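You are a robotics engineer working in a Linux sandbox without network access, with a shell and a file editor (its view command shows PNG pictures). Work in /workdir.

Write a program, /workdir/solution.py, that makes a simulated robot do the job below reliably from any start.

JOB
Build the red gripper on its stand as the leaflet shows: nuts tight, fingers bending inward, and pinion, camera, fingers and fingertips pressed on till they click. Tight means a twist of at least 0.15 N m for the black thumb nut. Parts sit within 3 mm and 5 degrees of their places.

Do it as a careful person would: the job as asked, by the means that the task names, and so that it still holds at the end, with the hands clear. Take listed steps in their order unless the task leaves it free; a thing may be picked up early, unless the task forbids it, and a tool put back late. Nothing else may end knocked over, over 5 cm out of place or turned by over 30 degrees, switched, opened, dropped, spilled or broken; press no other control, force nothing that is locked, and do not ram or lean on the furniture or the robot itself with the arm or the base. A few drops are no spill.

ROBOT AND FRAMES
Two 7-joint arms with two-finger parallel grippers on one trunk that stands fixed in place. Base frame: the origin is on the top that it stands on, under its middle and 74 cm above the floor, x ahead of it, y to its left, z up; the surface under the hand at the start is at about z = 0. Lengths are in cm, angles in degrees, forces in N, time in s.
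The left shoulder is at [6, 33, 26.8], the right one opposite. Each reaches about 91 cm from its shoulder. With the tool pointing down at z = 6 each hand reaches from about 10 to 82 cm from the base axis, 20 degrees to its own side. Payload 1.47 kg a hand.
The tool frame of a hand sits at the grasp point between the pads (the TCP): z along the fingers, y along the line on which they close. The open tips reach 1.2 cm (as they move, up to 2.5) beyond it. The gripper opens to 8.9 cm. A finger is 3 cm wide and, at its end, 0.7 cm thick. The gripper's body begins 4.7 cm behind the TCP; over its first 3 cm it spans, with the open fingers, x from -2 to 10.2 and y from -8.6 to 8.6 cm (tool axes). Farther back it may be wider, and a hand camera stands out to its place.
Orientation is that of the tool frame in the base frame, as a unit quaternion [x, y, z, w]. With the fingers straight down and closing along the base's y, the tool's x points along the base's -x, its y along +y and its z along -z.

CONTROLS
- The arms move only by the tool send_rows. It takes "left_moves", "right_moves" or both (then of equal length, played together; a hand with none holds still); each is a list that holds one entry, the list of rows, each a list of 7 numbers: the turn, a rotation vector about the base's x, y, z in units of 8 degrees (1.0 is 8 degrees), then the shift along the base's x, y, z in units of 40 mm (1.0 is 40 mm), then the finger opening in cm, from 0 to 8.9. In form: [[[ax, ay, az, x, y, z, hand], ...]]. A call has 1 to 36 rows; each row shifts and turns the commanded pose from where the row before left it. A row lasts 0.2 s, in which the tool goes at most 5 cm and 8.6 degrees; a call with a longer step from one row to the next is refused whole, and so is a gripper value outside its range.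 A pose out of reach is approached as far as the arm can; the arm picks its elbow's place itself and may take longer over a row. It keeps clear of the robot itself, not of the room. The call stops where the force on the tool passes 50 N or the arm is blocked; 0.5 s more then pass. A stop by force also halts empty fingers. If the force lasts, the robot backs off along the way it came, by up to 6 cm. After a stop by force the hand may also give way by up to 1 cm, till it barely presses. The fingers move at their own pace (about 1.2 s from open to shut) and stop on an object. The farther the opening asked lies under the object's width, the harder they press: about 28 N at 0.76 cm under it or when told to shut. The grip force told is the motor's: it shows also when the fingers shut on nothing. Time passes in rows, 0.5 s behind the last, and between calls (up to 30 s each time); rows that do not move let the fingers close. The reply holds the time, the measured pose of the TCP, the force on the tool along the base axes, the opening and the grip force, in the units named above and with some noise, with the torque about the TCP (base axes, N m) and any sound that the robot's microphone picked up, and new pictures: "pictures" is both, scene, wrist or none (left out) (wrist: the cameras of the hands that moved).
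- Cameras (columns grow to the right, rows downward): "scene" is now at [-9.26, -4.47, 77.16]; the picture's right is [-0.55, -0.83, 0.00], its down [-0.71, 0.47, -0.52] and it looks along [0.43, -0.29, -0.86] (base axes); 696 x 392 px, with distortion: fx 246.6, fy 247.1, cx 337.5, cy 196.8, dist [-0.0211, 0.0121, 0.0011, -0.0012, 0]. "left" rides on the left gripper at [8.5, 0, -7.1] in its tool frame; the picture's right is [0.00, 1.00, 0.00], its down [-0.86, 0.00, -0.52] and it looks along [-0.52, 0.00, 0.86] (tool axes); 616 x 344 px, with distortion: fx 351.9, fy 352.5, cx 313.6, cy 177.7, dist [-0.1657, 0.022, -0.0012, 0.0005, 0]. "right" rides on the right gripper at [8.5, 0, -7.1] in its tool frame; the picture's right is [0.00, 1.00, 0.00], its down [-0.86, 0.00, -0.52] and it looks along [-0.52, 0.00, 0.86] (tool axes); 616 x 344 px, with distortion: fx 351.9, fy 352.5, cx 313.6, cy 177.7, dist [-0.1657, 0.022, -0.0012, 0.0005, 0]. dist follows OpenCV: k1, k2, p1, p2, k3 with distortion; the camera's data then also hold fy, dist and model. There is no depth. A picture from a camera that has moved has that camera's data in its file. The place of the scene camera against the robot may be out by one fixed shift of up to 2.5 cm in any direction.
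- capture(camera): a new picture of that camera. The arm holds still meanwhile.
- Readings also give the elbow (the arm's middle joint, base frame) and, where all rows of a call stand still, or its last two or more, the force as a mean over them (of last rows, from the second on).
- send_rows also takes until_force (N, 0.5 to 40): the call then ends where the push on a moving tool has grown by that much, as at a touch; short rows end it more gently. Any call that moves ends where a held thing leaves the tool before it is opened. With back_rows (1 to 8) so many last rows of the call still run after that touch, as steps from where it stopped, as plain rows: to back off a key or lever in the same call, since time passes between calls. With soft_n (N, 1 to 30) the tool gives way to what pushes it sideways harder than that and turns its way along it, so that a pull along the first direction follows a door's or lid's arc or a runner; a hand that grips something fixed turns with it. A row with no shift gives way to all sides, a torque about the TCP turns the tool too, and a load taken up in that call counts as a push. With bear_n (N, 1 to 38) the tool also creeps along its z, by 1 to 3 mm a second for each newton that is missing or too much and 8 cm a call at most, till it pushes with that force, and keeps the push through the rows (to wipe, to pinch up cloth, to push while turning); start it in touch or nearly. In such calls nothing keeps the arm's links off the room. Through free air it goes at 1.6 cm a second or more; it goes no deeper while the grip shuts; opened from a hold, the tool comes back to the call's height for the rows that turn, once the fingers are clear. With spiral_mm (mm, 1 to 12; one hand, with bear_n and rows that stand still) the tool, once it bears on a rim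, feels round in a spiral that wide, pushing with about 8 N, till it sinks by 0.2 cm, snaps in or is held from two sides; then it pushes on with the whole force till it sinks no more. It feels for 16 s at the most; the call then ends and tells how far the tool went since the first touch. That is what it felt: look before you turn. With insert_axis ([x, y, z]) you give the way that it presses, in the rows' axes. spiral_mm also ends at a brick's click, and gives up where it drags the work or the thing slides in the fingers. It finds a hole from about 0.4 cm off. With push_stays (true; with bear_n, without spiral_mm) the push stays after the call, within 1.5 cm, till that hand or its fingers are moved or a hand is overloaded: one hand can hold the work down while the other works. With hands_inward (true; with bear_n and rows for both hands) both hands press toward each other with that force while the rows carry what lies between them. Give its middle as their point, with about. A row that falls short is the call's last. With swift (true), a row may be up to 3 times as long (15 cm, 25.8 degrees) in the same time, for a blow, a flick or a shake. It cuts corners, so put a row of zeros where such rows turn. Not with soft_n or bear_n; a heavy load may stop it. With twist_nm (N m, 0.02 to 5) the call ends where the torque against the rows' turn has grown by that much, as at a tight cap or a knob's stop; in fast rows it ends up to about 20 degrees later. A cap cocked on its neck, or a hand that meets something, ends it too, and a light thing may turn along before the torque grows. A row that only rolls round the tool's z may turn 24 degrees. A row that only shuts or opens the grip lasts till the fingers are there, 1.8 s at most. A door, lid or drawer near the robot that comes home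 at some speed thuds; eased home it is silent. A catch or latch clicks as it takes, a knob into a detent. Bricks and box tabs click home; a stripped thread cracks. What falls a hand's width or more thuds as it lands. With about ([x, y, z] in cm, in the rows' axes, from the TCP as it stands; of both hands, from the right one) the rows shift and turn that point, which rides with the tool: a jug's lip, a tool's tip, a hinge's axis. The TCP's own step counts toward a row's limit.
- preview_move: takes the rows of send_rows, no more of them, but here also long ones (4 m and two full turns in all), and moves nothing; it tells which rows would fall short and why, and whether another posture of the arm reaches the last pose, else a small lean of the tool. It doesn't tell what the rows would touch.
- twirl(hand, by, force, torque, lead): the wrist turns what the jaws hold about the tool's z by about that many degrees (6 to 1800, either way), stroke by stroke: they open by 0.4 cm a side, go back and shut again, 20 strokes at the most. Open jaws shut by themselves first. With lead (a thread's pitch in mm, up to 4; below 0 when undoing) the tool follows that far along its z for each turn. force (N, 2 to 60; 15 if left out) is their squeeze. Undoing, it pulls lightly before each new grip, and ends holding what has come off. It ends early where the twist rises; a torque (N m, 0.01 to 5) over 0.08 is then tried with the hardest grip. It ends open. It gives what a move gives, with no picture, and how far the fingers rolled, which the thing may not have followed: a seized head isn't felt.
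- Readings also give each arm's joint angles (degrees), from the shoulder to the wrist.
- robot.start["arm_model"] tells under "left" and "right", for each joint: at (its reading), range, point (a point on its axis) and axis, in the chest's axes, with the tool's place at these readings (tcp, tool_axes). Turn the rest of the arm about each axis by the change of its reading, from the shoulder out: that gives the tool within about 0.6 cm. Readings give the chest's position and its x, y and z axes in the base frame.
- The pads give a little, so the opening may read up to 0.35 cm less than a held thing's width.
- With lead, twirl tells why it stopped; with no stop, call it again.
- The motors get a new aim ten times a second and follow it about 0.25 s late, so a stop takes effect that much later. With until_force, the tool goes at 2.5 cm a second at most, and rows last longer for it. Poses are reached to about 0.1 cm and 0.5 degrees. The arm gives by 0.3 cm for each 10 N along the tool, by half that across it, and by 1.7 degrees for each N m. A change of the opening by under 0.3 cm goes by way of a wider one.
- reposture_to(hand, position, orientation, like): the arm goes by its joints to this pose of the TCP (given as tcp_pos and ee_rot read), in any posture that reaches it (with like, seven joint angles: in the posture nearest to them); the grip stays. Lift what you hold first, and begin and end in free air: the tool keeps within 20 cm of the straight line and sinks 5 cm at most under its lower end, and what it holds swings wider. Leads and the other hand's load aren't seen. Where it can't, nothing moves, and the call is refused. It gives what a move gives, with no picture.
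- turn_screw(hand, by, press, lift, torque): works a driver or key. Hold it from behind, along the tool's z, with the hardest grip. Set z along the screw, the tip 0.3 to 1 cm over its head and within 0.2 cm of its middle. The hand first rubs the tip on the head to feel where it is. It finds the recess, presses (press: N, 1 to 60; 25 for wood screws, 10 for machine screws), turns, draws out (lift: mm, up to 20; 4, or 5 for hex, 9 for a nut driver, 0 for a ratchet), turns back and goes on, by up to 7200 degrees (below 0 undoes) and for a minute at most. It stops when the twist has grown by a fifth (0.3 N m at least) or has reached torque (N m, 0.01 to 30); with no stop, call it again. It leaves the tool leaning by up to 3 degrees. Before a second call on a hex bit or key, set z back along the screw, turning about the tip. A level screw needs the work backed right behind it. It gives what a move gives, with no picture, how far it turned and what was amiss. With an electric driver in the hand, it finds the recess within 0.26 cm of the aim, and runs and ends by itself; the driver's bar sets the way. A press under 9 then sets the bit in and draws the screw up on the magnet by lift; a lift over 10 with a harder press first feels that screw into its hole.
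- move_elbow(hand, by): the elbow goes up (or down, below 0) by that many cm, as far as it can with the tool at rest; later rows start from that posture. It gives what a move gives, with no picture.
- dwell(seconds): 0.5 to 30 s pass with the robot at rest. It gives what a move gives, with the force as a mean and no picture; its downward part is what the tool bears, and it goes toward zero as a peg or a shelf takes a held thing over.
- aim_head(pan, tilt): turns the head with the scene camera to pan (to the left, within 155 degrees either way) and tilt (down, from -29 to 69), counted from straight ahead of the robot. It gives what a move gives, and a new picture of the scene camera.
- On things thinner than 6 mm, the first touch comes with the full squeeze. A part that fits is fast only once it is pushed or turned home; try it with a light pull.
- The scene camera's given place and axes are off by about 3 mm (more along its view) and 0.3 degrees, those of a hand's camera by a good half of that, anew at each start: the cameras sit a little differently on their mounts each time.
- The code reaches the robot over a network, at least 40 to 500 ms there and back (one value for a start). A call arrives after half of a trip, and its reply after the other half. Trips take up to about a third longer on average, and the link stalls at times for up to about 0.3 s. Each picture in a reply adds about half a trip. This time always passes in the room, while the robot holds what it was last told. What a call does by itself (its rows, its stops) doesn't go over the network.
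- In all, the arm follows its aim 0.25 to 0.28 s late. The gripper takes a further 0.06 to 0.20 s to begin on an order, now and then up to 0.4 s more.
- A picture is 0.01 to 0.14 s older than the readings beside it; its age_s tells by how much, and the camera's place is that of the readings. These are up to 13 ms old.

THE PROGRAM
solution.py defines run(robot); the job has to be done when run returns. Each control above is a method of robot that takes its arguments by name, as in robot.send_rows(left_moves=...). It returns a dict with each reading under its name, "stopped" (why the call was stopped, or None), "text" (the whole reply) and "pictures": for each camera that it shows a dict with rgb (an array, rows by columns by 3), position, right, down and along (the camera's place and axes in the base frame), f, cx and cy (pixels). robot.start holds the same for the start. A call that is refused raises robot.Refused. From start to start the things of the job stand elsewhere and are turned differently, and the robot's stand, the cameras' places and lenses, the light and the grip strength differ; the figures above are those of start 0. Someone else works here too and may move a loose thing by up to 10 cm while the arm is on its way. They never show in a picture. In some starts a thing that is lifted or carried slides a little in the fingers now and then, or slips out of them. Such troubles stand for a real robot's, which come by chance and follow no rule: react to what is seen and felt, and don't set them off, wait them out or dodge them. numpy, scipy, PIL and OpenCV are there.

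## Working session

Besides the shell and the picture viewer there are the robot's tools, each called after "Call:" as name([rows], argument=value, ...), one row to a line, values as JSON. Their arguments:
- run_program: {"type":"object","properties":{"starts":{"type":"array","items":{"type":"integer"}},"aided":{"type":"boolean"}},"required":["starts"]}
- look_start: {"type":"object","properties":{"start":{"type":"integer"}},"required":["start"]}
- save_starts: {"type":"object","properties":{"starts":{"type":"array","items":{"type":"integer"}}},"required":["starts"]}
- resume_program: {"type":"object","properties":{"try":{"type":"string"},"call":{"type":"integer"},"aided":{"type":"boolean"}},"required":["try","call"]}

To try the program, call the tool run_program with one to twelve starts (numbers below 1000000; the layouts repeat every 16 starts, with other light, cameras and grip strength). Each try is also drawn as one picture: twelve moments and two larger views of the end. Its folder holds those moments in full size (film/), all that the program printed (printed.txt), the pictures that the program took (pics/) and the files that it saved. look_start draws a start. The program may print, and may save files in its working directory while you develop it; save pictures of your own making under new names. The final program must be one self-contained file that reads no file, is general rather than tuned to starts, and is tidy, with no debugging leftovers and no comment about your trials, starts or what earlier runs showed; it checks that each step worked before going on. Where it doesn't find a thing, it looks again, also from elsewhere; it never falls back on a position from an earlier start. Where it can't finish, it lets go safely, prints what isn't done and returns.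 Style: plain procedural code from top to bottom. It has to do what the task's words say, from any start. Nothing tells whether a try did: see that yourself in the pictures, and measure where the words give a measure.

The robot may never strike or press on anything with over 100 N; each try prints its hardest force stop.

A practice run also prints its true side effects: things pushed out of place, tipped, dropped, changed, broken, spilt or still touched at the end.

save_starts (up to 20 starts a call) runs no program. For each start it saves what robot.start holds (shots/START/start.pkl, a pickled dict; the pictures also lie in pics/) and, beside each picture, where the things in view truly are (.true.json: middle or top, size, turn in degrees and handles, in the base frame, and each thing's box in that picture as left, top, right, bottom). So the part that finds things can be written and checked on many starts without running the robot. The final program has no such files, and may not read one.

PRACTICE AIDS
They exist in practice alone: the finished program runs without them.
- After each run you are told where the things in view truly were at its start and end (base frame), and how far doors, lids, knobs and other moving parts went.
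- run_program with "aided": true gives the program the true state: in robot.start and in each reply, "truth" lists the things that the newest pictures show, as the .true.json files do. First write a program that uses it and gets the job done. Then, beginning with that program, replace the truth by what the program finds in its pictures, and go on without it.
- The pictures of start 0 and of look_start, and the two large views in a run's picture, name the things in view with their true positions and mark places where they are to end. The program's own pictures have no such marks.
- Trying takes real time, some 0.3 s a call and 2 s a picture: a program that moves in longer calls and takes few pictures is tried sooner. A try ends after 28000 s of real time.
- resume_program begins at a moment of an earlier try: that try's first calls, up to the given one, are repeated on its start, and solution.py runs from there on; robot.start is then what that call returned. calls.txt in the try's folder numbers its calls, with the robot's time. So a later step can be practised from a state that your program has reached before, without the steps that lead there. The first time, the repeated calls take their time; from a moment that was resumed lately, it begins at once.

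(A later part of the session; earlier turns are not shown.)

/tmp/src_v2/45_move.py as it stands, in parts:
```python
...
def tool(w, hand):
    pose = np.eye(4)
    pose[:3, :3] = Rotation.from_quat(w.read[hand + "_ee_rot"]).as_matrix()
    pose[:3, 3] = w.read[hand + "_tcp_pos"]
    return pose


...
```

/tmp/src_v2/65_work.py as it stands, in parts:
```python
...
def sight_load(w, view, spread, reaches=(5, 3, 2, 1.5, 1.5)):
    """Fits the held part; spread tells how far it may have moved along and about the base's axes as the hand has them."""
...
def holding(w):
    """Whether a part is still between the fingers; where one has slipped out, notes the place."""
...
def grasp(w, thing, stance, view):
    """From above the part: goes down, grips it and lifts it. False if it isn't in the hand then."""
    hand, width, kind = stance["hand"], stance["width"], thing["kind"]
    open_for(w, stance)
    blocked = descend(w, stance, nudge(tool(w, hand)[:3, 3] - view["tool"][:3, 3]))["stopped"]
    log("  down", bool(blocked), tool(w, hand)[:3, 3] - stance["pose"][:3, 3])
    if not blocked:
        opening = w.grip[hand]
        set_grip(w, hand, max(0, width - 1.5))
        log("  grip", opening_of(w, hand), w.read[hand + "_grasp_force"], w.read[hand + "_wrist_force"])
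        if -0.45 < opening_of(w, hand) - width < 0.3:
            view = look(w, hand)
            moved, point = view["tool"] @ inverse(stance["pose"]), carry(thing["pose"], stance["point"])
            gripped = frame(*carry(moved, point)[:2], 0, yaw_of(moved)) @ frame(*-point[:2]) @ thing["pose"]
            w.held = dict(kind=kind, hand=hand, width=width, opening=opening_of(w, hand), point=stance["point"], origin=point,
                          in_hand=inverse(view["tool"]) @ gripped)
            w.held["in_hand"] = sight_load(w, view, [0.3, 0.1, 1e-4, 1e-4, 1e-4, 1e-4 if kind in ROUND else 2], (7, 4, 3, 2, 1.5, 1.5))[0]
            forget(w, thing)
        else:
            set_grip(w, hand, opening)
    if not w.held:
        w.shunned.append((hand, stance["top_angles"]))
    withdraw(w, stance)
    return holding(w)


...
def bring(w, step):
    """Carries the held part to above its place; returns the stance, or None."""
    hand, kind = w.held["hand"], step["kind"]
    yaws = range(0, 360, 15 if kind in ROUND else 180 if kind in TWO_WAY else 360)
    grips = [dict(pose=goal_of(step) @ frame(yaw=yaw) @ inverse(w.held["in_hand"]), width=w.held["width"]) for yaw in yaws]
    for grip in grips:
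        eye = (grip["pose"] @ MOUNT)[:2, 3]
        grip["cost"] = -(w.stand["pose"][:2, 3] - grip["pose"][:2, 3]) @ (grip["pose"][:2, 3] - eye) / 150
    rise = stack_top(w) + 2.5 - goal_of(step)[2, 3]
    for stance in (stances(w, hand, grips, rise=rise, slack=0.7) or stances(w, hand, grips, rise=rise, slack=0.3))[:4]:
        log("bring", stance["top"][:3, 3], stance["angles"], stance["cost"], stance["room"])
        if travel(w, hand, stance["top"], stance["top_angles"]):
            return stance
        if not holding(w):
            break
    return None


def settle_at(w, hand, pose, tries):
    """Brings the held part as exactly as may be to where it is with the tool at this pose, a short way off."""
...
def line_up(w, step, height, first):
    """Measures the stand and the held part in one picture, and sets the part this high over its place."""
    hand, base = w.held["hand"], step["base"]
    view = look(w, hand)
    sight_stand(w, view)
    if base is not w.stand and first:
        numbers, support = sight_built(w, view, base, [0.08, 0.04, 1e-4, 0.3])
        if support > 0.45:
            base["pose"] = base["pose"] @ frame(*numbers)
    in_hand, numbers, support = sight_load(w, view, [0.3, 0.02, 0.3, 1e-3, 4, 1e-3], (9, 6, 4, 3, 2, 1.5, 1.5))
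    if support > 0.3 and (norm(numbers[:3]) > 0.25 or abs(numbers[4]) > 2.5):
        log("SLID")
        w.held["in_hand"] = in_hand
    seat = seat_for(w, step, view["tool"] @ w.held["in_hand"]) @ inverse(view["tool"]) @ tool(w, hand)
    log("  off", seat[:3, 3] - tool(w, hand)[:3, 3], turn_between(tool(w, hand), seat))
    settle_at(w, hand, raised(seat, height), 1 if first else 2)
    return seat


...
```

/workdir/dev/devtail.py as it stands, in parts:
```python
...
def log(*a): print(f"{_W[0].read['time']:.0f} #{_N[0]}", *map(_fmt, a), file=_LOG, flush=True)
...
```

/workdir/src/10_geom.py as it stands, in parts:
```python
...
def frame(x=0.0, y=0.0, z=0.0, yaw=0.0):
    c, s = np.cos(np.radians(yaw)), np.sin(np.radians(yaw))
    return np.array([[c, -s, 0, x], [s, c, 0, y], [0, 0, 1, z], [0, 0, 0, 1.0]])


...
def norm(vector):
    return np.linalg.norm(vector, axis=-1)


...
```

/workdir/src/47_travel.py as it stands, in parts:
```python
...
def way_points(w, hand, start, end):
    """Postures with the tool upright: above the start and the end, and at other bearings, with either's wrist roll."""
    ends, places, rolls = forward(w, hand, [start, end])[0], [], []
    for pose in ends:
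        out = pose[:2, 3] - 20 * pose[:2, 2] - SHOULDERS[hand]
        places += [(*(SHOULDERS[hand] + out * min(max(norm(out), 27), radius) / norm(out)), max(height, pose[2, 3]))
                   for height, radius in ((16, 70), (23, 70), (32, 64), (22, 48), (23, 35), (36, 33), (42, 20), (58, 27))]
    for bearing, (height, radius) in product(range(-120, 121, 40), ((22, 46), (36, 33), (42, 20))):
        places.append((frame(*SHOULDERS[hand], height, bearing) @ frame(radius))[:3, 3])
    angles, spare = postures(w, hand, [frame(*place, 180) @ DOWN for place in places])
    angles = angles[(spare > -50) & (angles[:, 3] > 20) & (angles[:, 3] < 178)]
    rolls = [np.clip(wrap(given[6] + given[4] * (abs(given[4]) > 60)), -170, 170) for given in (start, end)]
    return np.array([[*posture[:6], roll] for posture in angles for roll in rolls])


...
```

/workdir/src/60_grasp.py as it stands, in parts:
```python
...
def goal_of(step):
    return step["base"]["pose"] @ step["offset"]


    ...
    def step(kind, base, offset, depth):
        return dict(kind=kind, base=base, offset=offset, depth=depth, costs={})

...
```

```bash
cd /workdir; sed -i 's/(42, 20)/(28, 21)/g' src/47_travel.py; python3 - <<'EOF'
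p='/workdir/src/65_work.py'; s=open(p).read()
s=s.replace('''    in_hand, numbers, support = sight_load(w, view, [0.3, 0.02, 0.3, 1e-3, 4, 1e-3], (9, 6, 4, 3, 2, 1.5, 1.5))
    if support > 0.3 and (norm(numbers[:3]) > 0.25 or abs(numbers[4]) > 2.5):
        log("SLID")
        w.held["in_hand"] = in_hand
''','''    in_hand, numbers, support = sight_load(w, view, [0.3, 1e-3, 1e-3, 1e-3, 1e-3, 1e-3], (9, 6, 4, 3, 2, 1.5, 1.5))
    if abs(numbers[0]) > 0.1:
        log("SLID")
''')
s=s.replace('''    grips = [dict(pose=goal_of(step) @ frame(yaw=yaw) @ inverse''','''    grips = [dict(pose=goal_of(step) @ frame(z=0.15, yaw=yaw) @ inverse''')
s=s.replace('''        if not holding(w):
            break
    return None
''','''        if not holding(w):
            return None
    for costs in step["costs"].values():
        costs.update({key: cost + 8 for key, cost in costs.items() if key[0] == hand})
    return None
''')
s=s.replace('''    log("  down", bool(blocked)''','''    blocked = blocked or norm(tool(w, hand)[:3, 3] - w.aim[hand][:3, 3]) > 0.5
    log("  down", bool(blocked)''')
open(p,'w').write(s)
EOF
OMP_NUM_THREADS=1 python3 dev/t26.py 5 8 & OMP_NUM_THREADS=1 python3 dev/t26.py 14 15; wait; python3 dev/build.py dev
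```

```text
14: [-100.   -3.] [-100.   -3.] servo[ 5 14][r J1=91 J5=-0 (0, 0, 0) r3.6 16] sleeve[10  2][r J1=78 J5=24 (15, 0, 0) r0.2 17] NOHOVER-sleeve[-4 21]r[ 61.  32.  45. 106. -28.  53. -60.] sleeve[-4 21][r J1=52 J5=-37 (15, 0, 0) r1.6 19] sleeve[28 40][r J1=75 J5=-7 (15, 0, 0) r1.4 15] MISSING-pinion slider[17 45][l J1=-8 J5=170 (0, 0, 0.7) r3.3 17] RE-nut[ 17 -35][l J1=77 J5=18 (-15, 0, 0) r0.8 20] fingertip[ 11 -21][l J1=85 J5=18 (-15, 0, 0) r1.5 15] 116 moves 43s
15: [-100.   -3.] [ 20. -21.] sleeve[14 22][r J1=82 J5=0 (0, 0, 0) r1.0 15] cover[ 19 -25][l J1=78 J5=0 (0, -0.9, 0) r0.4 17] NOHOVER-nut[-6 -6]r[ 120.  -35.    0.  174.  -18.   30. -130.] NOHOVER-nut[-6 -6]r[138. -25.   0. 167. -46.  44. -61.] NOHOVER-nut[-6 -6]l[ 62.  34.  45. 104. -10.  79.  32.] NOHOVER-nut[-6 -6]r[ 120.  -35.    0.  174.  -18.   30. -130.] 123 moves 36s
5: [-100.   -3.] [ 20. -21.] fingertip[14 24][r J1=78 J5=20 (-15, 0, 0) r1.0 15] NOHOVER-fingertip[ -5 -10]r[115. -32.   0. 170.  -0.  43. -95.] fingertip[ -5 -10][l J1=56 J5=-15 (-15, 0, 0) r2.6 20] 127 moves 46s
8: [-100.   -3.] [ 20. -21.] MISSING-pinion slider[-11   4][l J1=125 J5=-34 (-15, 0, 0) r0.5 20] RE-nut[15 25][r J1=76 J5=17 (-15, 0, 0) r1.0 19] finger[ 6 21][r J1=92 J5=-26 (-15, 0, 0) r1.5 18] 119 moves 34s
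```

Call:
run_program(starts=[1,2,7,12,13,10])

```text
start 1: the program ran to its end; ended at 1088 s after 548 calls; force stops 0; side effects: none; picture: runs/016_start1/film.png
truly, at the start (base frame, cm): servo motor middle [19.5, -12.6, 2.5], turned 179.0 degrees; spacer sleeve middle [7.4, 20.4, 1.1], turned 151.0 degrees; spacer sleeve middle [12.1, 18.1, 1.1], turned -71.0 degrees; spacer sleeve middle [30.7, 26.1, 1.1], turned -50.0 degrees; guide deck middle [38.4, 31.5, 0.8], turned -80.0 degrees; slotted cover middle [32.1, -3.8, 0.7], turned 179.0 degrees; toothed slider middle [24.4, 29.9, 1.6], turned 94.0 degrees; toothed slider middle [28.6, -22.1, 1.6], turned 70.0 degrees; black thumb nut middle [12.5, 23.5, 1.0], turned -150.0 degrees; black thumb nut middle [28.0, -16.0, 1.0], turned 85.0 degrees; black thumb nut middle [19.1, 6.0, 1.0], turned -164.0 degrees; black thumb nut middle [23.5, -27.6, 1.0], turned -173.0 degrees; brass pinion middle [39.1, 16.6, 0.5], turned 148.0 degrees; gripper finger middle [11.9, 6.8, 2.9], turned -147.0 degrees; rubber fingertip middle [16.7, 13.5, 1.0], turned -179.0 degrees; gripper finger middle [38.7, -17.1, 2.9], turned -127.0 degrees
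truly, at the end (base frame, cm): spacer sleeve middle [26.2, 18.2, 4.9], turned -172.0 degrees; guide deck middle [29.2, 12.0, 6.8], turned -90.0 degrees; slotted cover middle [42.0, -4.1, 0.7], turned 0.0 degrees; toothed slider middle [28.6, 12.6, 8.2], turned -90.0 degrees; toothed slider middle [29.3, 9.3, 8.2], turned 79.0 degrees; black thumb nut middle [12.5, 23.5, 1.0], turned -150.0 degrees; black thumb nut middle [28.0, -16.0, 1.0], turned 85.0 degrees; black thumb nut middle [19.1, 6.0, 1.0], turned -164.0 degrees; black thumb nut middle [23.5, -27.6, 1.0], turned -173.0 degrees; brass pinion middle [29.2, 11.9, 7.1], turned -171.0 degrees; gripper finger middle [11.9, 6.8, 2.9], turned -147.0 degrees; rubber fingertip middle [16.7, 13.5, 1.0], turned -179.0 degrees; gripper finger middle [38.7, -17.1, 2.9], turned -127.0 degrees; rubber fingertip middle [39.5, 10.1, 1.0], turned -75.0 degrees; palm camera middle [27.4, 36.8, 0.8], turned 103.0 degrees
Not done: the cover and the steps after it.

start 2: the program ran to its end; ended at 1656 s after 651 calls; force stops 0; side effects: none; picture: runs/016_start2/film.png
truly, at the start (base frame, cm): servo motor middle [41.0, 7.0, 2.5], turned -159.0 degrees; motor driver middle [53.9, 37.5, 1.6], turned -63.0 degrees; spacer sleeve middle [24.4, 21.8, 1.1], turned -92.0 degrees; spacer sleeve middle [19.4, 11.1, 1.1], turned -27.0 degrees; spacer sleeve middle [15.2, 24.3, 1.1], turned 101.0 degrees; spacer sleeve middle [29.6, 25.2, 1.1], turned 125.0 degrees; guide deck middle [40.5, 21.8, 0.8], turned -79.0 degrees; slotted cover middle [36.1, -6.4, 0.7], turned -70.0 degrees; toothed slider middle [20.9, 34.0, 1.6], turned -60.0 degrees; toothed slider middle [15.4, 1.9, 1.6], turned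 -150.0 degrees; black thumb nut middle [14.4, 8.7, 1.0], turned 172.0 degrees; black thumb nut middle [31.2, -22.2, 1.0], turned 93.0 degrees; black thumb nut middle [24.3, -17.3, 1.0], turned -20.0 degrees; black thumb nut middle [22.9, -4.8, 1.0], turned 102.0 degrees; brass pinion middle [32.3, 44.5, 0.5], turned -173.0 degrees; gripper finger middle [10.0, -12.7, 2.9], turned -160.0 degrees
truly, at the end (base frame, cm): spacer sleeve middle [26.2, 18.2, 4.9], turned -74.0 degrees; guide deck middle [29.4, 12.0, 6.8], turned -90.0 degrees; slotted cover middle [29.4, 12.0, 8.3], turned -90.0 degrees; toothed slider middle [30.1, 10.2, 8.2], turned 90.0 degrees; toothed slider middle [28.7, 13.1, 8.2], turned -91.0 degrees; black thumb nut middle [32.4, 18.2, 9.4], turned 114.0 degrees; black thumb nut middle [27.6, 10.3, 9.4], turned 175.0 degrees; black thumb nut middle [32.4, 5.8, 9.4], turned 46.0 degrees; gripper finger middle [10.0, -12.7, 2.9], turned -160.0 degrees; rubber fingertip middle [23.0, -12.4, 1.0], turned 174.0 degrees; gripper finger middle [20.3, 19.0, 2.9], turned 101.0 degrees; rubber fingertip middle [12.9, -19.0, 1.0], turned 67.0 degrees; palm camera middle [36.0, -8.0, 0.8], turned -177.0 degrees
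Not done: the camera and the steps after it.

start 7: the program ran to its end; ended at 1397 s after 490 calls; force stops 0; side effects: none; picture: runs/016_start7/film.png
truly, at the start (base frame, cm): servo motor middle [17.8, 19.5, 2.5], turned 63.0 degrees; motor driver middle [31.2, 46.5, 1.6], turned -32.0 degrees; spacer sleeve middle [65.3, 22.7, 1.1], turned 146.0 degrees; spacer sleeve middle [20.7, 25.4, 1.1], turned -84.0 degrees; spacer sleeve middle [26.0, 29.5, 1.1], turned -98.0 degrees; spacer sleeve middle [42.1, 23.6, 1.1], turned 162.0 degrees; guide deck middle [51.9, 21.3, 0.8], turned -129.0 degrees; slotted cover middle [9.0, -16.6, 0.7], turned 50.0 degrees; toothed slider middle [39.7, 33.9, 1.6], turned -65.0 degrees; toothed slider middle [26.4, -18.6, 1.6], turned -42.0 degrees; black thumb nut middle [33.5, 1.4, 1.0], turned -169.0 degrees; black thumb nut middle [13.4, 10.5, 1.0], turned -27.0 degrees; black thumb nut middle [19.6, -12.3, 1.0], turned -39.0 degrees; black thumb nut middle [36.7, 10.4, 1.0], turned -127.0 degrees; brass pinion middle [43.6, 37.9, 0.5], turned -98.0 degrees; gripper finger middle [17.3, 7.1, 2.9], turned -117.0 degrees
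truly, at the end (base frame, cm): spacer sleeve middle [22.6, 13.8, 4.9], turned 107.0 degrees; spacer sleeve middle [31.4, 22.7, 4.9], turned -108.0 degrees; spacer sleeve middle [27.1, 9.4, 4.9], turned 75.0 degrees; spacer sleeve middle [35.8, 18.3, 4.9], turned -168.0 degrees; guide deck middle [29.2, 16.0, 6.8], turned -135.0 degrees; slotted cover middle [29.2, 16.0, 8.3], turned 45.0 degrees; black thumb nut middle [27.0, 9.5, 9.4], turned -171.0 degrees; black thumb nut middle [31.4, 22.6, 9.4], turned -29.0 degrees; black thumb nut middle [22.6, 13.9, 9.4], turned 149.0 degrees; black thumb nut middle [35.8, 18.2, 9.4], turned 31.0 degrees; gripper finger middle [27.0, 13.9, 11.4], turned 44.0 degrees; rubber fingertip middle [27.5, 14.4, 13.9], turned 45.0 degrees; gripper finger middle [31.6, 18.4, 11.4], turned -135.0 degrees; rubber fingertip middle [31.0, 17.8, 13.9], turned -137.0 degrees; palm camera middle [29.2, 16.0, 9.2], turned 73.0 degrees

start 12: the program ran to its end; ended at 1540 s after 606 calls; force stops 4, the hardest at 58 N; side effects: none; picture: runs/016_start12/film.png
truly, at the start (base frame, cm): servo motor middle [39.1, 33.9, 2.5], turned 140.0 degrees; motor driver middle [27.8, 27.9, 1.6], turned -172.0 degrees; spacer sleeve middle [38.5, 21.5, 1.1], turned 63.0 degrees; spacer sleeve middle [38.1, 7.0, 1.1], turned 8.0 degrees; guide deck middle [14.1, 15.8, 0.8], turned 90.0 degrees; slotted cover middle [31.8, -7.9, 0.7], turned -130.0 degrees; toothed slider middle [30.7, 37.8, 1.6], turned 136.0 degrees; toothed slider middle [12.6, -18.7, 1.6], turned 101.0 degrees; black thumb nut middle [36.0, 16.6, 1.0], turned -160.0 degrees; black thumb nut middle [19.5, 3.5, 1.0], turned -46.0 degrees; black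 thumb nut middle [43.1, 4.7, 1.0], turned -24.0 degrees; black thumb nut middle [23.4, -28.2, 1.0], turned -16.0 degrees; gripper finger middle [35.7, -33.5, 2.9], turned 143.0 degrees; rubber fingertip middle [42.4, -10.8, 1.0], turned 123.0 degrees; gripper finger middle [42.0, -20.4, 2.9], turned 126.0 degrees; rubber fingertip middle [22.7, 13.9, 1.0], turned 168.0 degrees
truly, at the end (base frame, cm): guide deck middle [29.3, 12.1, 6.8], turned 90.0 degrees; slotted cover middle [31.8, -7.9, 0.7], turned -130.0 degrees; toothed slider middle [28.7, 13.7, 8.2], turned -91.0 degrees; toothed slider middle [34.0, 38.1, 1.6], turned -180.0 degrees; black thumb nut middle [36.0, 16.6, 1.0], turned -160.0 degrees; black thumb nut middle [19.5, 3.5, 1.0], turned -46.0 degrees; black thumb nut middle [43.1, 4.7, 1.0], turned -24.0 degrees; black thumb nut middle [23.4, -28.2, 1.0], turned -16.0 degrees; brass pinion middle [29.3, 12.0, 7.1], turned -103.0 degrees; gripper finger middle [35.7, -33.5, 2.9], turned 143.0 degrees; rubber fingertip middle [42.4, -10.8, 1.0], turned 123.0 degrees; gripper finger middle [42.0, -20.4, 2.9], turned 126.0 degrees; rubber fingertip middle [22.7, 13.9, 1.0], turned 168.0 degrees; palm camera middle [19.3, 35.4, 0.8], turned 108.0 degrees
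Not done: the slider and the steps after it.

start 13: the program ran to its end; ended at 1796 s after 626 calls; force stops 0; side effects: none; picture: runs/016_start13/film.png
truly, at the start (base frame, cm): servo motor middle [22.5, -13.3, 2.5], turned -83.0 degrees; motor driver middle [38.7, -23.6, 1.6], turned 71.0 degrees; spacer sleeve middle [35.9, 9.3, 1.1], turned 152.0 degrees; spacer sleeve middle [19.5, -6.4, 1.1], turned 171.0 degrees; spacer sleeve middle [28.4, -16.9, 1.1], turned 90.0 degrees; spacer sleeve middle [13.8, -12.9, 1.1], turned -3.0 degrees; guide deck middle [35.0, -8.0, 0.8], turned -89.0 degrees; slotted cover middle [40.2, -48.8, 0.7], turned -85.0 degrees; toothed slider middle [10.6, -5.8, 1.6], turned 63.0 degrees; toothed slider middle [27.1, -57.7, 1.6], turned 166.0 degrees; black thumb nut middle [13.1, -22.9, 1.0], turned -115.0 degrees; black thumb nut middle [41.8, -35.0, 1.0], turned 60.0 degrees; black thumb nut middle [28.4, -48.3, 1.0], turned -103.0 degrees; brass pinion middle [17.7, -23.7, 0.5], turned -69.0 degrees; gripper finger middle [34.9, -61.8, 2.9], turned -26.0 degrees; rubber fingertip middle [51.8, -51.5, 1.0], turned 45.0 degrees
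truly, at the end (base frame, cm): servo motor middle [29.3, -26.9, 4.9], turned -90.0 degrees; motor driver middle [29.4, -31.6, 4.0], turned 90.0 degrees; spacer sleeve middle [32.4, -21.7, 4.9], turned 27.0 degrees; spacer sleeve middle [26.2, -34.2, 4.9], turned 125.0 degrees; spacer sleeve middle [32.4, -34.2, 4.9], turned -47.0 degrees; spacer sleeve middle [26.2, -21.8, 4.9], turned 39.0 degrees; guide deck middle [29.2, -28.0, 6.8], turned -90.0 degrees; slotted cover middle [29.4, -28.1, 8.3], turned -90.0 degrees; toothed slider middle [29.9, -29.2, 8.1], turned 90.0 degrees; toothed slider middle [28.6, -26.3, 8.1], turned -90.0 degrees; black thumb nut middle [26.2, -34.2, 9.5], turned -20.0 degrees; black thumb nut middle [32.4, -21.8, 9.4], turned 27.0 degrees; black thumb nut middle [32.4, -34.2, 9.4], turned -97.0 degrees; black thumb nut middle [26.2, -21.8, 9.4], turned -161.0 degrees; brass pinion middle [29.3, -27.9, 7.1], turned -113.0 degrees; gripper finger middle [34.9, -61.8, 2.9], turned -26.0 degrees
Not done: the finger and the steps after it.

start 10: the program ran to its end; ended at 2082 s after 600 calls; force stops 0; side effects: none; picture: runs/016_start10/film.png
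truly, at the start (base frame, cm): servo motor middle [20.4, 32.6, 2.5], turned -127.0 degrees; motor driver middle [24.1, 25.3, 1.6], turned -11.0 degrees; spacer sleeve middle [44.9, 25.4, 1.1], turned -33.0 degrees; spacer sleeve middle [40.5, 2.9, 1.1], turned 111.0 degrees; spacer sleeve middle [22.3, 18.7, 1.1], turned 101.0 degrees; spacer sleeve middle [53.3, 42.9, 1.1], turned -148.0 degrees; guide deck middle [32.2, 40.0, 0.8], turned -14.0 degrees; slotted cover middle [26.0, -1.4, 0.7], turned -79.0 degrees; toothed slider middle [49.7, 18.4, 1.6], turned -107.0 degrees; toothed slider middle [9.2, -6.6, 1.6], turned -21.0 degrees; black thumb nut middle [28.6, -18.7, 1.0], turned -141.0 degrees; black thumb nut middle [2.2, -12.0, 1.0], turned 77.0 degrees; black thumb nut middle [0.7, 20.2, 1.0], turned 19.0 degrees; black thumb nut middle [34.1, 11.0, 1.0], turned 1.0 degrees; brass pinion middle [52.6, 27.5, 0.5], turned -56.0 degrees; gripper finger middle [17.6, 13.8, 2.9], turned 26.0 degrees
truly, at the end (base frame, cm): spacer sleeve middle [27.0, 9.4, 4.9], turned -175.0 degrees; guide deck middle [29.2, 16.0, 6.8], turned -135.0 degrees; slotted cover middle [29.2, 16.0, 8.3], turned -135.0 degrees; toothed slider middle [28.8, 14.6, 8.1], turned 45.0 degrees; toothed slider middle [29.8, 17.5, 8.1], turned -136.0 degrees; black thumb nut middle [27.0, 9.5, 9.4], turned 73.0 degrees; black thumb nut middle [31.4, 22.6, 9.4], turned 170.0 degrees; black thumb nut middle [35.8, 18.2, 9.4], turned -115.0 degrees; black thumb nut middle [22.6, 13.9, 9.4], turned -35.0 degrees; gripper finger middle [17.6, 13.8, 2.9], turned 26.0 degrees; rubber fingertip middle [5.3, 17.5, 1.0], turned -50.0 degrees; gripper finger middle [46.0, 28.1, 2.9], turned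 118.0 degrees; rubber fingertip middle [16.1, -8.8, 1.0], turned 74.0 degrees; palm camera middle [29.2, 16.0, 9.2], turned -103.0 degrees
Not done: the finger and the steps after it.
```

```bash
cd /workdir
awk '/STEP 6/,0' runs/016_start7/log.txt | grep -v "stand \|settled\|  off " | cut -c1-330
```

```text
349 #170 === STEP 6 deck cpu 43.914
349 #170 fetch deck left [51.981 21.281] 0.000 1.134 (0 0 0 0 0) [  14   21    0  128    0   32 -115] True 3.344 3.742
353 #173   seen (([52.01  21.293] 0.939 0.694 0.000))
357 #174   down False [ 0.01  -0.023 -0.012]
359 #175   grip 5.020 28.000 (0.000 -0.500 -0.100)
359 #176   load deck [-0.026 -0.015  0.    -0.     0.    -0.044] 0.575
361 #177 bring [29.321 16.081 14.666] [ 36 -21   0 164   0  37 -99] 1.509 1.738
363 #179   load deck [ 0.013 -0.     0.    -0.     0.    -0.   ] 0.536
364 #181   load deck [ 0.014 -0.     0.    -0.     0.    -0.   ] 0.525
371 #184   sink 4 [ 0.007 -0.049  0.042] (-0.800 1.100 -0.300) True 
374 #187   built deck [ 0.072 -0.003  0.    -0.08 ] 0.678
374 #187   built deck [ 0.001 -0.001 -0.002 -0.   ] 0.596
374 #187 === STEP 7 pinion cpu 45.057
374 #187 fetch pinion left [43.798 38.112] 0.000 1.249 (0 0 0 0 0) [ -8   8   0 147   0  25  12] True 7.520 2.500
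380 #191   seen (([43.677 37.924] 0.927 0.608 0.250))
386 #193   down False [-0.057  0.086 -0.019]
387 #194   grip 1.920 28.100 (0.400 -0.200 -0.500)
387 #195   load pinion [ 0.135 -0.009 -0.     0.     0.     0.   ] 0.518
390 #196 bring [29.385 15.918 14.868] [ 36 -22   0 163   0  39  -8] 3.268 0.326
392 #199   built servo [ 0.01  -0.003  0.    -0.002] 0.271
392 #199   load pinion [-0.001 -0.    -0.     0.     0.    -0.   ] 0.538
394 #201   load pinion [ 0.003 -0.    -0.     0.     0.     0.   ] 0.574
399 #204   sink 4 [-0.004  0.013  0.08 ] (-0.200 0.800 -0.100) True heard: snap
402 #207   built pinion [-0.008 -0.044  0.     0.   ] 0.552
402 #207   built pinion [-0.    -0.     0.049  0.   ] 0.558
402 #207 === STEP 8 slider cpu 46.098
402 #207 fetch slider left [ 25.068 -16.605] 0.000 1.200 (0 180 0 0 0) [ 69  28   0 114   0  38  26] True 6.538 4.000
407 #210   seen (([ 25.175 -16.552] 0.898 0.703 0.000))
412 #211   down False [-0.035 -0.048 -0.091]
414 #212   grip 1.190 27.600 (0.100 -0.100 -0.400)
414 #213   load slider [ 0.073  0.006  0.    -0.     0.     0.036] 0.535
416 #214 bring [31.637 18.472 15.818] [  30  -23    0  162    0   41 -105] 2.528 0.583
420 #216   built deck [-0.024  0.005  0.     0.068] 0.786
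420 #216   load slider [ 0.015 -0.    -0.    -0.    -0.     0.   ] 0.535
421 #218   load slider [-0.014  0.     0.     0.     0.    -0.   ] 0.530
426 #220   sink 4 [0.045 0.059 0.024] (0.200 0.700 -0.100) True 
430 #223   built slider [-0.066 -0.004  0.     0.555] 0.706
430 #223   built slider [-0.    -0.     0.145 -0.   ] 0.698
430 #223 === STEP 9 slider cpu 47.249
430 #223 fetch slider left [39.381 36.249] 0.000 1.122 (0 180 0 0 0) [ -6  -1   0 157   0  25 -71] True 5.574 4.000
433 #226   seen (([39.446 36.304] 0.848 0.714 0.000))
438 #227   down False [-0.166  0.076  0.009]
439 #228   grip 1.230 28.100 (0.600 0.900 -0.700)
439 #229   load slider [-0.107  0.032  0.    -0.    -0.     0.028] 0.535
442 #230 bring [26.703 13.536 15.931] [ 43 -25   0 164   0  41  88] 2.934 0.460
447 #233   built deck [ 0.043  0.005  0.    -0.05 ] 0.763
447 #233   load slider [ 0.006 -0.    -0.    -0.    -0.     0.   ] 0.516
448 #235   load slider [-0.007  0.     0.     0.     0.    -0.   ] 0.501
452 #236   sink 4 [ 0.016 -0.    -0.012] (-0.300 0.700 1.100) True 
455 #239   built slider [0.04  0.003 0.    0.108] 0.714
455 #239   built slider [ 0.    -0.    -0.009 -0.   ] 0.675
455 #239 === STEP 10 cover cpu 48.378
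455 #239 fetch cover left [  8.928 -16.616] 0.000 1.249 (0 0 0 0 0) [ 87  24   0 122   0  33 136] True 10.655 3.579
461 #242   seen (([  9.042 -16.621] 0.903 0.836 0.000))
466 #243   down False [-0.072  0.071 -0.122]
467 #244   grip 4.980 28.100 (0.600 1.400 2.600)
467 #245   load cover [ 0.157 -0.004  0.    -0.     0.     0.009] 0.648
470 #246 bring [29.317 16.151 14.725] [ 36 -24   0 163   0  41  81] 2.564 0.504
473 #248   load cover [ 0.012 -0.     0.    -0.     0.     0.   ] 0.634
474 #250   load cover [ 0.008 -0.     0.    -0.     0.     0.   ] 0.606
480 #253   sink 4 [ 0.037 -0.082  0.025] (0.300 1.300 0.200) True 
483 #256   built cover [ 0.042  0.088  0.    -0.014] 0.694
483 #256   built cover [0.001 0.001 0.11  0.   ] 0.335
483 #256 === STEP 11 nut cpu 50.148
483 #256 fetch nut left [36.696 10.403] 0.000 1.209 (0 0 0 0 0) [ 36   6   0 147   0  26   7] True 4.053 1.792
489 #260   seen (([36.667 10.506] 0.737 0.759 0.000))
494 #261   down False [ 0.013 -0.006 -0.019]
496 #262   grip 1.970 28.500 (-0.200 0.100 0.100)
496 #263   load nut [ 0.094 -0.025  0.     0.     0.    -0.   ] 0.467
498 #264 bring [35.915 18.266 15.596] [ 26 -16   0 153   0  43  41] 1.205 0.990
501 #267   load nut [ 0.018  0.    -0.     0.     0.    -0.   ] 0.657
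502 #269   load nut [ 0.018  0.    -0.     0.     0.     0.   ] 0.650
506 #270   sink 4 [-0.045 -0.017  0.5  ] (-1.600 0.300 0.500) True 
569 #271   twirl [35.77 18.24 11.9 ] ((fingers rolled: 1140.0 strokes: 7) {'stopped': None, 'fingers rolled': 1140.0, 'strokes': 7})
629 #272   twirl [35.75 18.26 11.76] ((fingers rolled: 900.0 strokes: 6) {'stopped': None, 'fingers rolled': 900.0, 'strokes': 6})
632 #275   built nut [-0.011  0.048  0.    -0.   ] 0.683
632 #275   built nut [-0.001  0.     0.069 -0.   ] 0.666
632 #275 === STEP 12 nut cpu 51.928
632 #275 fetch nut left [33.517  1.417] 0.000 1.222 (0 0 0 0 0) [ 49  12   0 140   0  29 -30] True 4.137 2.773
637 #278   seen (([33.608  1.451] 0.869 0.776 0.000))
644 #280   down False [-0.168 -0.031 -0.039]
645 #281   grip 1.950 27.800 (-0.100 0.800 -0.600)
645 #282   load nut [ 0.042  0.014 -0.    -0.     0.    -0.   ] 0.426
648 #283 bring [27.091  9.39  16.301] [ 48 -20   0 156   0  43 -57] 1.273 0.977
649 #285   load nut [ 0.018 -0.    -0.    -0.     0.     0.   ] 0.509
651 #287   load nut [ 0.024  0.    -0.    -0.     0.     0.   ] 0.480
654 #288   sink 4 [-0.024  0.086  0.494] (0.800 -0.400 0.100) True 
717 #289   twirl [26.95  9.48 11.93] ((fingers rolled: 1050.0 strokes: 7) {'stopped': None, 'fingers rolled': 1050.0, 'strokes': 7})
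787 #290   twirl [26.99  9.5  11.63] ((fingers rolled: 1070.0 strokes: 7) {'stopped': None, 'fingers rolled': 1070.0, 'strokes': 7})
790 #293   built nut [-0.013  0.048  0.    -0.   ] 0.675
790 #293   built nut [-0.     0.     0.075  0.   ] 0.555
790 #293 === STEP 13 nut cpu 53.534
790 #293 fetch nut left [13.332 10.404] 0.000 1.157 (0 0 0 0 0) [  72  -19    0  176    0   24 -138] True 9.308 2.529
793 #296   seen (([13.472 10.47 ] 0.863 0.716 0.000))
798 #297   down False [-0.202 -0.04  -0.069]
800 #298   grip 2.010 27.300 (-0.500 -0.100 -0.900)
800 #299   load nut [ 0.132 -0.006 -0.    -0.     0.    -0.   ] 0.536
802 #300 bring [31.549 22.693 16.252] [ 22 -30   0 164   0  46  52] 1.628 0.921
808 #303   load nut [ 0.033  0.    -0.    -0.     0.    -0.   ] 0.662
809 #305   load nut [ 0.024  0.    -0.    -0.     0.     0.   ] 0.625
812 #306   sink 4 [-0.034 -0.009  0.527] (-0.200 0.300 0.700) True 
876 #307   twirl [31.36 22.64 11.88] ((fingers rolled: 1160.0 strokes: 7) {'stopped': None, 'fingers rolled': 1160.0, 'strokes': 7})
936 #308   twirl [31.37 22.63 11.64] ((fingers rolled: 890.0 strokes: 6) {'stopped': None, 'fingers rolled': 890.0, 'strokes': 6})
938 #311   built nut [-0.03   0.062  0.    -0.   ] 0.670
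938 #311   built nut [-0.001 -0.     0.094  0.   ] 0.570
938 #311 === STEP 14 nut cpu 55.369
938 #311 fetch nut left [ 19.646 -12.22 ] 0.000 1.193 (0 0 0 0 0) [ 73  19   0 128   0  33 -20] True 7.328 4.000
944 #314   seen (([ 19.702 -12.219] 0.846 0.738 0.000))
949 #315   down False [-0.182 -0.071  0.011]
950 #316   grip 2.000 28.200 (0.200 -1.300 -0.400)
950 #317   load nut [ 0.091 -0.021 -0.     0.     0.    -0.   ] 0.438
952 #318 bring [22.582 13.857 16.313] [  49  -36    0  168    0   48 -116] 1.687 0.979
955 #320   load nut [ 0.023 -0.    -0.     0.     0.    -0.   ] 0.515
956 #322   load nut [ 0.011  0.    -0.     0.    -0.     0.   ] 0.503
960 #323   sink 4 [0.026 0.057 0.545] (-0.200 0.100 1.200) True 
1021 #324   twirl [22.61 13.87 11.93] ((fingers rolled: 990.0 strokes: 7) {'stopped': None, 'fingers rolled': 990.0, 'strokes': 7})
1080 #325   twirl [22.62 13.87 11.73] ((fingers rolled: 900.0 strokes: 6) {'stopped': None, 'fingers rolled': 900.0, 'strokes': 6})
1084 #328   built nut [0.02  0.088 0.    0.   ] 0.648
1084 #328   built nut [-0.     0.     0.141 -0.   ] 0.550
1084 #328 === STEP 15 camera cpu 56.661
1084 #328 fetch camera left [35.968 56.876] 0.000 1.271 (0 0 0 0 0.700) [-39   7   0 147   0  26 -13] True 7.884 4.000
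1093 #332   seen (([36.014 56.649] 0.901 0.742 0.200))
1097 #333   down False [-0.094  0.021 -0.077]
1099 #334   grip 2.150 28.500 (1.400 -0.700 0.200)
1099 #335   load camera [-0.051 -0.014 -0.     0.     0.    -0.   ] 0.624
1101 #336 bring [29.309 15.983 16.316] [ 36 -26   0 161   0  45 -84] 1.781 0.990
1106 #339   built cover [-0.015  0.053  0.     0.324] 0.439
1106 #339   load camera [ 0.01  0.   -0.   -0.   -0.   -0.  ] 0.498
1107 #341   load camera [-0.002 -0.     0.    -0.     0.     0.   ] 0.508
1111 #343   sink 4 [0.004 0.033 0.156] (0.600 0.700 1.100) True heard: snap
1114 #346   built camera [-0.116 -0.119  0.     0.   ] 0.509
1114 #346   built camera [ 0.    -0.     0.145  0.   ] 0.418
1114 #346 === STEP 16 finger cpu 60.342
1114 #346 fetch finger left [24.342  3.224] 0.000 1.012 (0 0 0 0 0) [ 58   3   0 154   0  24  19] True 7.170 0.618
1120 #350   seen (([24.352  3.209] 0.882 0.701 0.000))
1125 #351   down False [-0.112  0.041 -0.137]
1126 #352   grip 2.220 27.900 (0.200 -0.300 0.200)
1126 #353   load finger [-0.016  0.021  0.     0.     0.    -0.61 ] 0.537
1129 #354 bring [31.825 18.502 15.638] [ 29 -24   0 161   0  43  75] 2.588 0.416
1132 #357   built slider [ 0.052 -0.035  0.     0.017] 0.436
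1132 #357   load finger [-0.009 -0.     0.     0.     0.     0.   ] 0.543
1134 #359   load finger [ 0.003 -0.     0.    -0.     0.     0.   ] 0.411
1135 #360   sink 4 [0.052 0.012 1.469] (-0.400 0.700 1.200) True 
1138 #361 STOP send_rows stopped in row 2 (left hand): it sank and bears again, or is held from two sides; the commanded pose is now the measured one
1138 #361   spiral [-0.038  0.012  0.299] (left joints allow a turn about the tool's z of: [300.0, -150.0] the left tool went since the first touch: [-0.02, 0.01, -0.07] heard: snap stopped in row 2 (left hand): it sank and bears again, or is held from two sides; the commanded pose is now the measured one)
1140 #364   built finger [0.156 0.08  0.    0.643] 0.260
1140 #364   built finger [0.    0.    0.285 0.   ] 0.315
1140 #364 === STEP 17 finger cpu 61.853
1140 #364 fetch finger left [17.434  7.381] 0.000 1.068 (0 0 -15 0 0.700) [ 65 -14   0 172  43  17  88] True 18.236 0.656
1146 #367   seen (([17.496  7.331] 0.874 0.756 0.000))
1150 #368   down False [-0.168 -0.13   0.018]
1152 #369   grip 2.210 28.000 (-0.200 0.400 -0.600)
1152 #370   load finger [ 0.019 -0.003  0.     0.     0.    -1.207] 0.461
1154 #371 bring [26.414 13.645 20.383] [ 53 -27   0 161 -20  49 -68] 2.288 0.672
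1160 #374   built slider [ 0.047 -0.001  0.    -0.002] 0.153
1160 #374   load finger [-0.041  0.     0.    -0.    -0.    -0.   ] 0.450
1161 #376   load finger [-0.036  0.    -0.    -0.    -0.     0.   ] 0.379
1163 #377   sink 4 [-0.018  0.001  1.508] (0.300 0.100 0.800) True 
1167 #378 STOP send_rows stopped in row 2 (left hand): it sank and bears again, or is held from two sides; the commanded pose is now the measured one
1167 #378   spiral [ 0.042 -0.299  0.318] (left joints allow a turn about the tool's z of: [140.0, -310.0] the left tool went since the first touch: [0.01, -0.2, -1.16] heard: snap stopped in row 2 (left hand): it sank and bears again, or is held from two sides; the commanded pose is now the measured one)
1170 #381   built finger [-0.168 -0.159 -0.    -0.083] 0.241
1170 #381   built finger [-0.    -0.     0.051 -0.   ] 0.159
1170 #381 === STEP 18 fingertip cpu 65.057
1170 #381 fetch fingertip left [29.155  5.321] 0.000 1.122 (1 0 -15 0 0) [ 50  12   0 137   0  46   0] True 9.635 1.550
1174 #384   seen (([29.133  5.341] 0.812 0.859 0.000))
1179 #385   down False [-0.032  0.053  0.056]
1180 #386   grip 2.120 28.400 (-0.400 0.200 -0.600)
1180 #387   load fingertip [ 0.054 -0.001 -0.    -0.     0.     0.678] 0.556
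1183 #388 bring [31.274 17.792 19.657] [ 22 -25   0 153  16  59  56] 2.018 0.557
1186 #391   built finger [0.119 0.04  0.    0.017] 0.280
1186 #391   load fingertip [ 0.03 -0.   -0.   -0.    0.    0.  ] 0.648
1187 #393   load fingertip [ 0.034  0.     0.    -0.     0.     0.   ] 0.719
1190 #394   sink 4 [-0.066 -0.018  0.952] (-0.100 0.300 -1.600) True 
1193 #395 STOP send_rows stopped in row 2 (left hand): it sank and bears again, or is held from two sides; the commanded pose is now the measured one
1193 #395   spiral [-0.026  0.062  0.382] (left joints allow a turn about the tool's z of: [300.0, -150.0] the left tool went since the first touch: [0.0, 0.01, -0.4] heard: snap stopped in row 2 (left hand): it sank and bears again, or is held from two sides; the commanded pose is now the measured one)
1195 #398   built fingertip [ 0.078  0.083  0.    -0.131] 0.256
1195 #398   built fingertip [ 0.     0.     0.132 -0.   ] 0.097
1195 #398 === STEP 19 fingertip cpu 66.218
1195 #398 fetch fingertip right [26.397 23.627] 0.000 1.094 (0 0 0 0.900 0.700) [ 71  40   0  92   0  47 -31] True 16.034 0.450
1208 #403   seen (([26.325 23.637] 0.700 0.714 0.000))
1213 #405   down True [-0.005 -0.086  2.192]
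1215 #406 fetch fingertip right [26.325 23.637] 0.000 1.064 (1 0 -15 0 0) [  73   36    0  103  -23   35 -101] True 16.830 0.251
1221 #410   seen (([26.274 23.616] 0.700 0.808 0.000))
1226 #411   down False [ 0.033 -0.001  0.276]
1227 #412   grip 2.110 27.800 (0.100 -0.100 -0.700)
1227 #413   load fingertip [ 0.037 -0.022 -0.    -0.     0.     0.18 ] 0.406
1230 #414 bring [27.621 14.644 20.243] [63 25  0 93  5 76 18] 3.806 0.541
1234 #417   built finger [-0.023 -0.015  0.    -0.011] 0.216
1234 #417   load fingertip [ 0.015  0.    -0.    -0.    -0.     0.   ] 0.518
1236 #419   load fingertip [-0.002  0.    -0.    -0.    -0.     0.   ] 0.525
1239 #422   sink 4 [0.063 0.054 1.845] (0.500 0.000 1.300) True 
1257 #423   spiral [-0.237  0.164  1.825] (right joints allow a turn about the tool's z of: [160.0, -230.0] the right tool went since the first touch: [-0.24, 0.04, 0.01])
1259 #424   sink 12 [-0.277  0.234  1.875] (0.400 0.300 1.400) True 
1263 #425   sink 28 [-0.187  0.504  1.735] (-1.900 -0.400 2.500) True 
1265 #427   built finger [-0.023 -0.017  0.    -0.011] 0.189
1265 #427   load fingertip [ 0.086  0.    -0.     0.     0.     0.   ] 0.494
1266 #429   load fingertip [ 0.074  0.    -0.     0.    -0.    -0.   ] 0.497
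1270 #432   sink 4 [0.047 0.078 1.744] (-0.200 -0.200 1.400) True 
1287 #433   spiral [-0.043  0.218  1.744] (right joints allow a turn about the tool's z of: [160.0, -230.0] the right tool went since the first touch: [-0.1, 0.17, 0.0])
1290 #434   sink 12 [-0.043  0.318  1.774] (0.700 0.200 0.800) True 
1294 #435   sink 28 [-0.033  0.638  1.684] (-0.800 -0.600 1.200) True 
1295 #437   built finger [-0.001 -0.022  0.    -0.014] 0.203
1295 #437   load fingertip [ 0.166  0.    -0.     0.     0.    -0.   ] 0.483
1295 #437 SLID
1296 #439   load fingertip [ 0.16  0.   -0.    0.    0.   -0.  ] 0.489
1296 #439 SLID
1300 #442   sink 4 [-0.02   0.085  1.69 ] (-0.100 0.600 1.900) True 
1318 #443   spiral [-0.26   0.105  1.67 ] (right joints allow a turn about the tool's z of: [160.0, -230.0] the right tool went since the first touch: [-0.25, 0.02, 0.01])
1320 #444   sink 12 [-0.18   0.345  1.7  ] (-0.200 0.000 1.900) True 
1324 #445   sink 28 [0.13  0.815 1.38 ] (0.900 -0.100 -0.100) True 
1326 #446 set down fingertip [28. -2.  0.] 0.000 [ 50  12   0 138  17  41  35] -3.496 -15.855
1338 #451 fetch fingertip right [28. -2.] 0.000 1.300 (1 0 0 0 0) [ 55   7   0 148   0  25  55] True 7.253 4.000
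1340 #454   seen (([27.622 -1.98 ] 0.736 0.798 0.000))
1345 #455   down False [0.008 0.    0.102]
1346 #456   grip 2.120 28.100 (1.000 -0.100 0.500)
1346 #457   load fingertip [-0.01  -0.003 -0.     0.    -0.    -0.439] 0.495
1348 #458 bring [27.422 14.501 19.98 ] [ 66  14   0 111   0  55  21] 4.139 0.520
1352 #461   built finger [ 0.111  0.02  -0.     0.021] 0.259
1352 #461   load fingertip [ 0.026 -0.    -0.    -0.    -0.     0.   ] 0.405
1353 #463   load fingertip [-0.082 -0.     0.    -0.    -0.     0.   ] 0.485
1356 #465   sink 4 [ 0.032 -0.02   1.811] (-0.200 0.300 0.900) True 
1373 #466   spiral [0.062 0.24  1.791] (right joints allow a turn about the tool's z of: [160.0, -200.0] the right tool went since the first touch: [0.03, 0.2, 0.01])
1376 #467   sink 12 [0.032 0.44  1.811] (-1.000 -0.400 2.000) True 
1380 #468   sink 28 [0.142 0.89  1.761] (0.200 -0.300 2.400) True 
1382 #470   built finger [ 0.001  0.016 -0.     0.03 ] 0.198
1382 #470   load fingertip [ 0.073  0.    -0.     0.    -0.    -0.   ] 0.414
1383 #472   load fingertip [ 0.071  0.     0.     0.     0.    -0.   ] 0.433
1388 #475   sink 4 [-0.029 -0.091  0.883] (0.500 -0.700 -0.100) True 
1391 #476 STOP send_rows stopped in row 2 (right hand): it sank and bears again, or is held from two sides; the commanded pose is now the measured one
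1391 #476   spiral [-0.049  0.119  0.373] (right joints allow a turn about the tool's z of: [160.0, -200.0] the right tool went since the first touch: [-0.01, 0.03, -0.43] heard: snap stopped in row 2 (right hand): it sank and bears again, or is held from two sides; the commanded pose is now the measured one)
1394 #479   built fingertip [-0.216  0.073  0.    -0.223] 0.438
1394 #479   built fingertip [-0.     0.     0.345 -0.   ] 0.368
1397 #480 END
```

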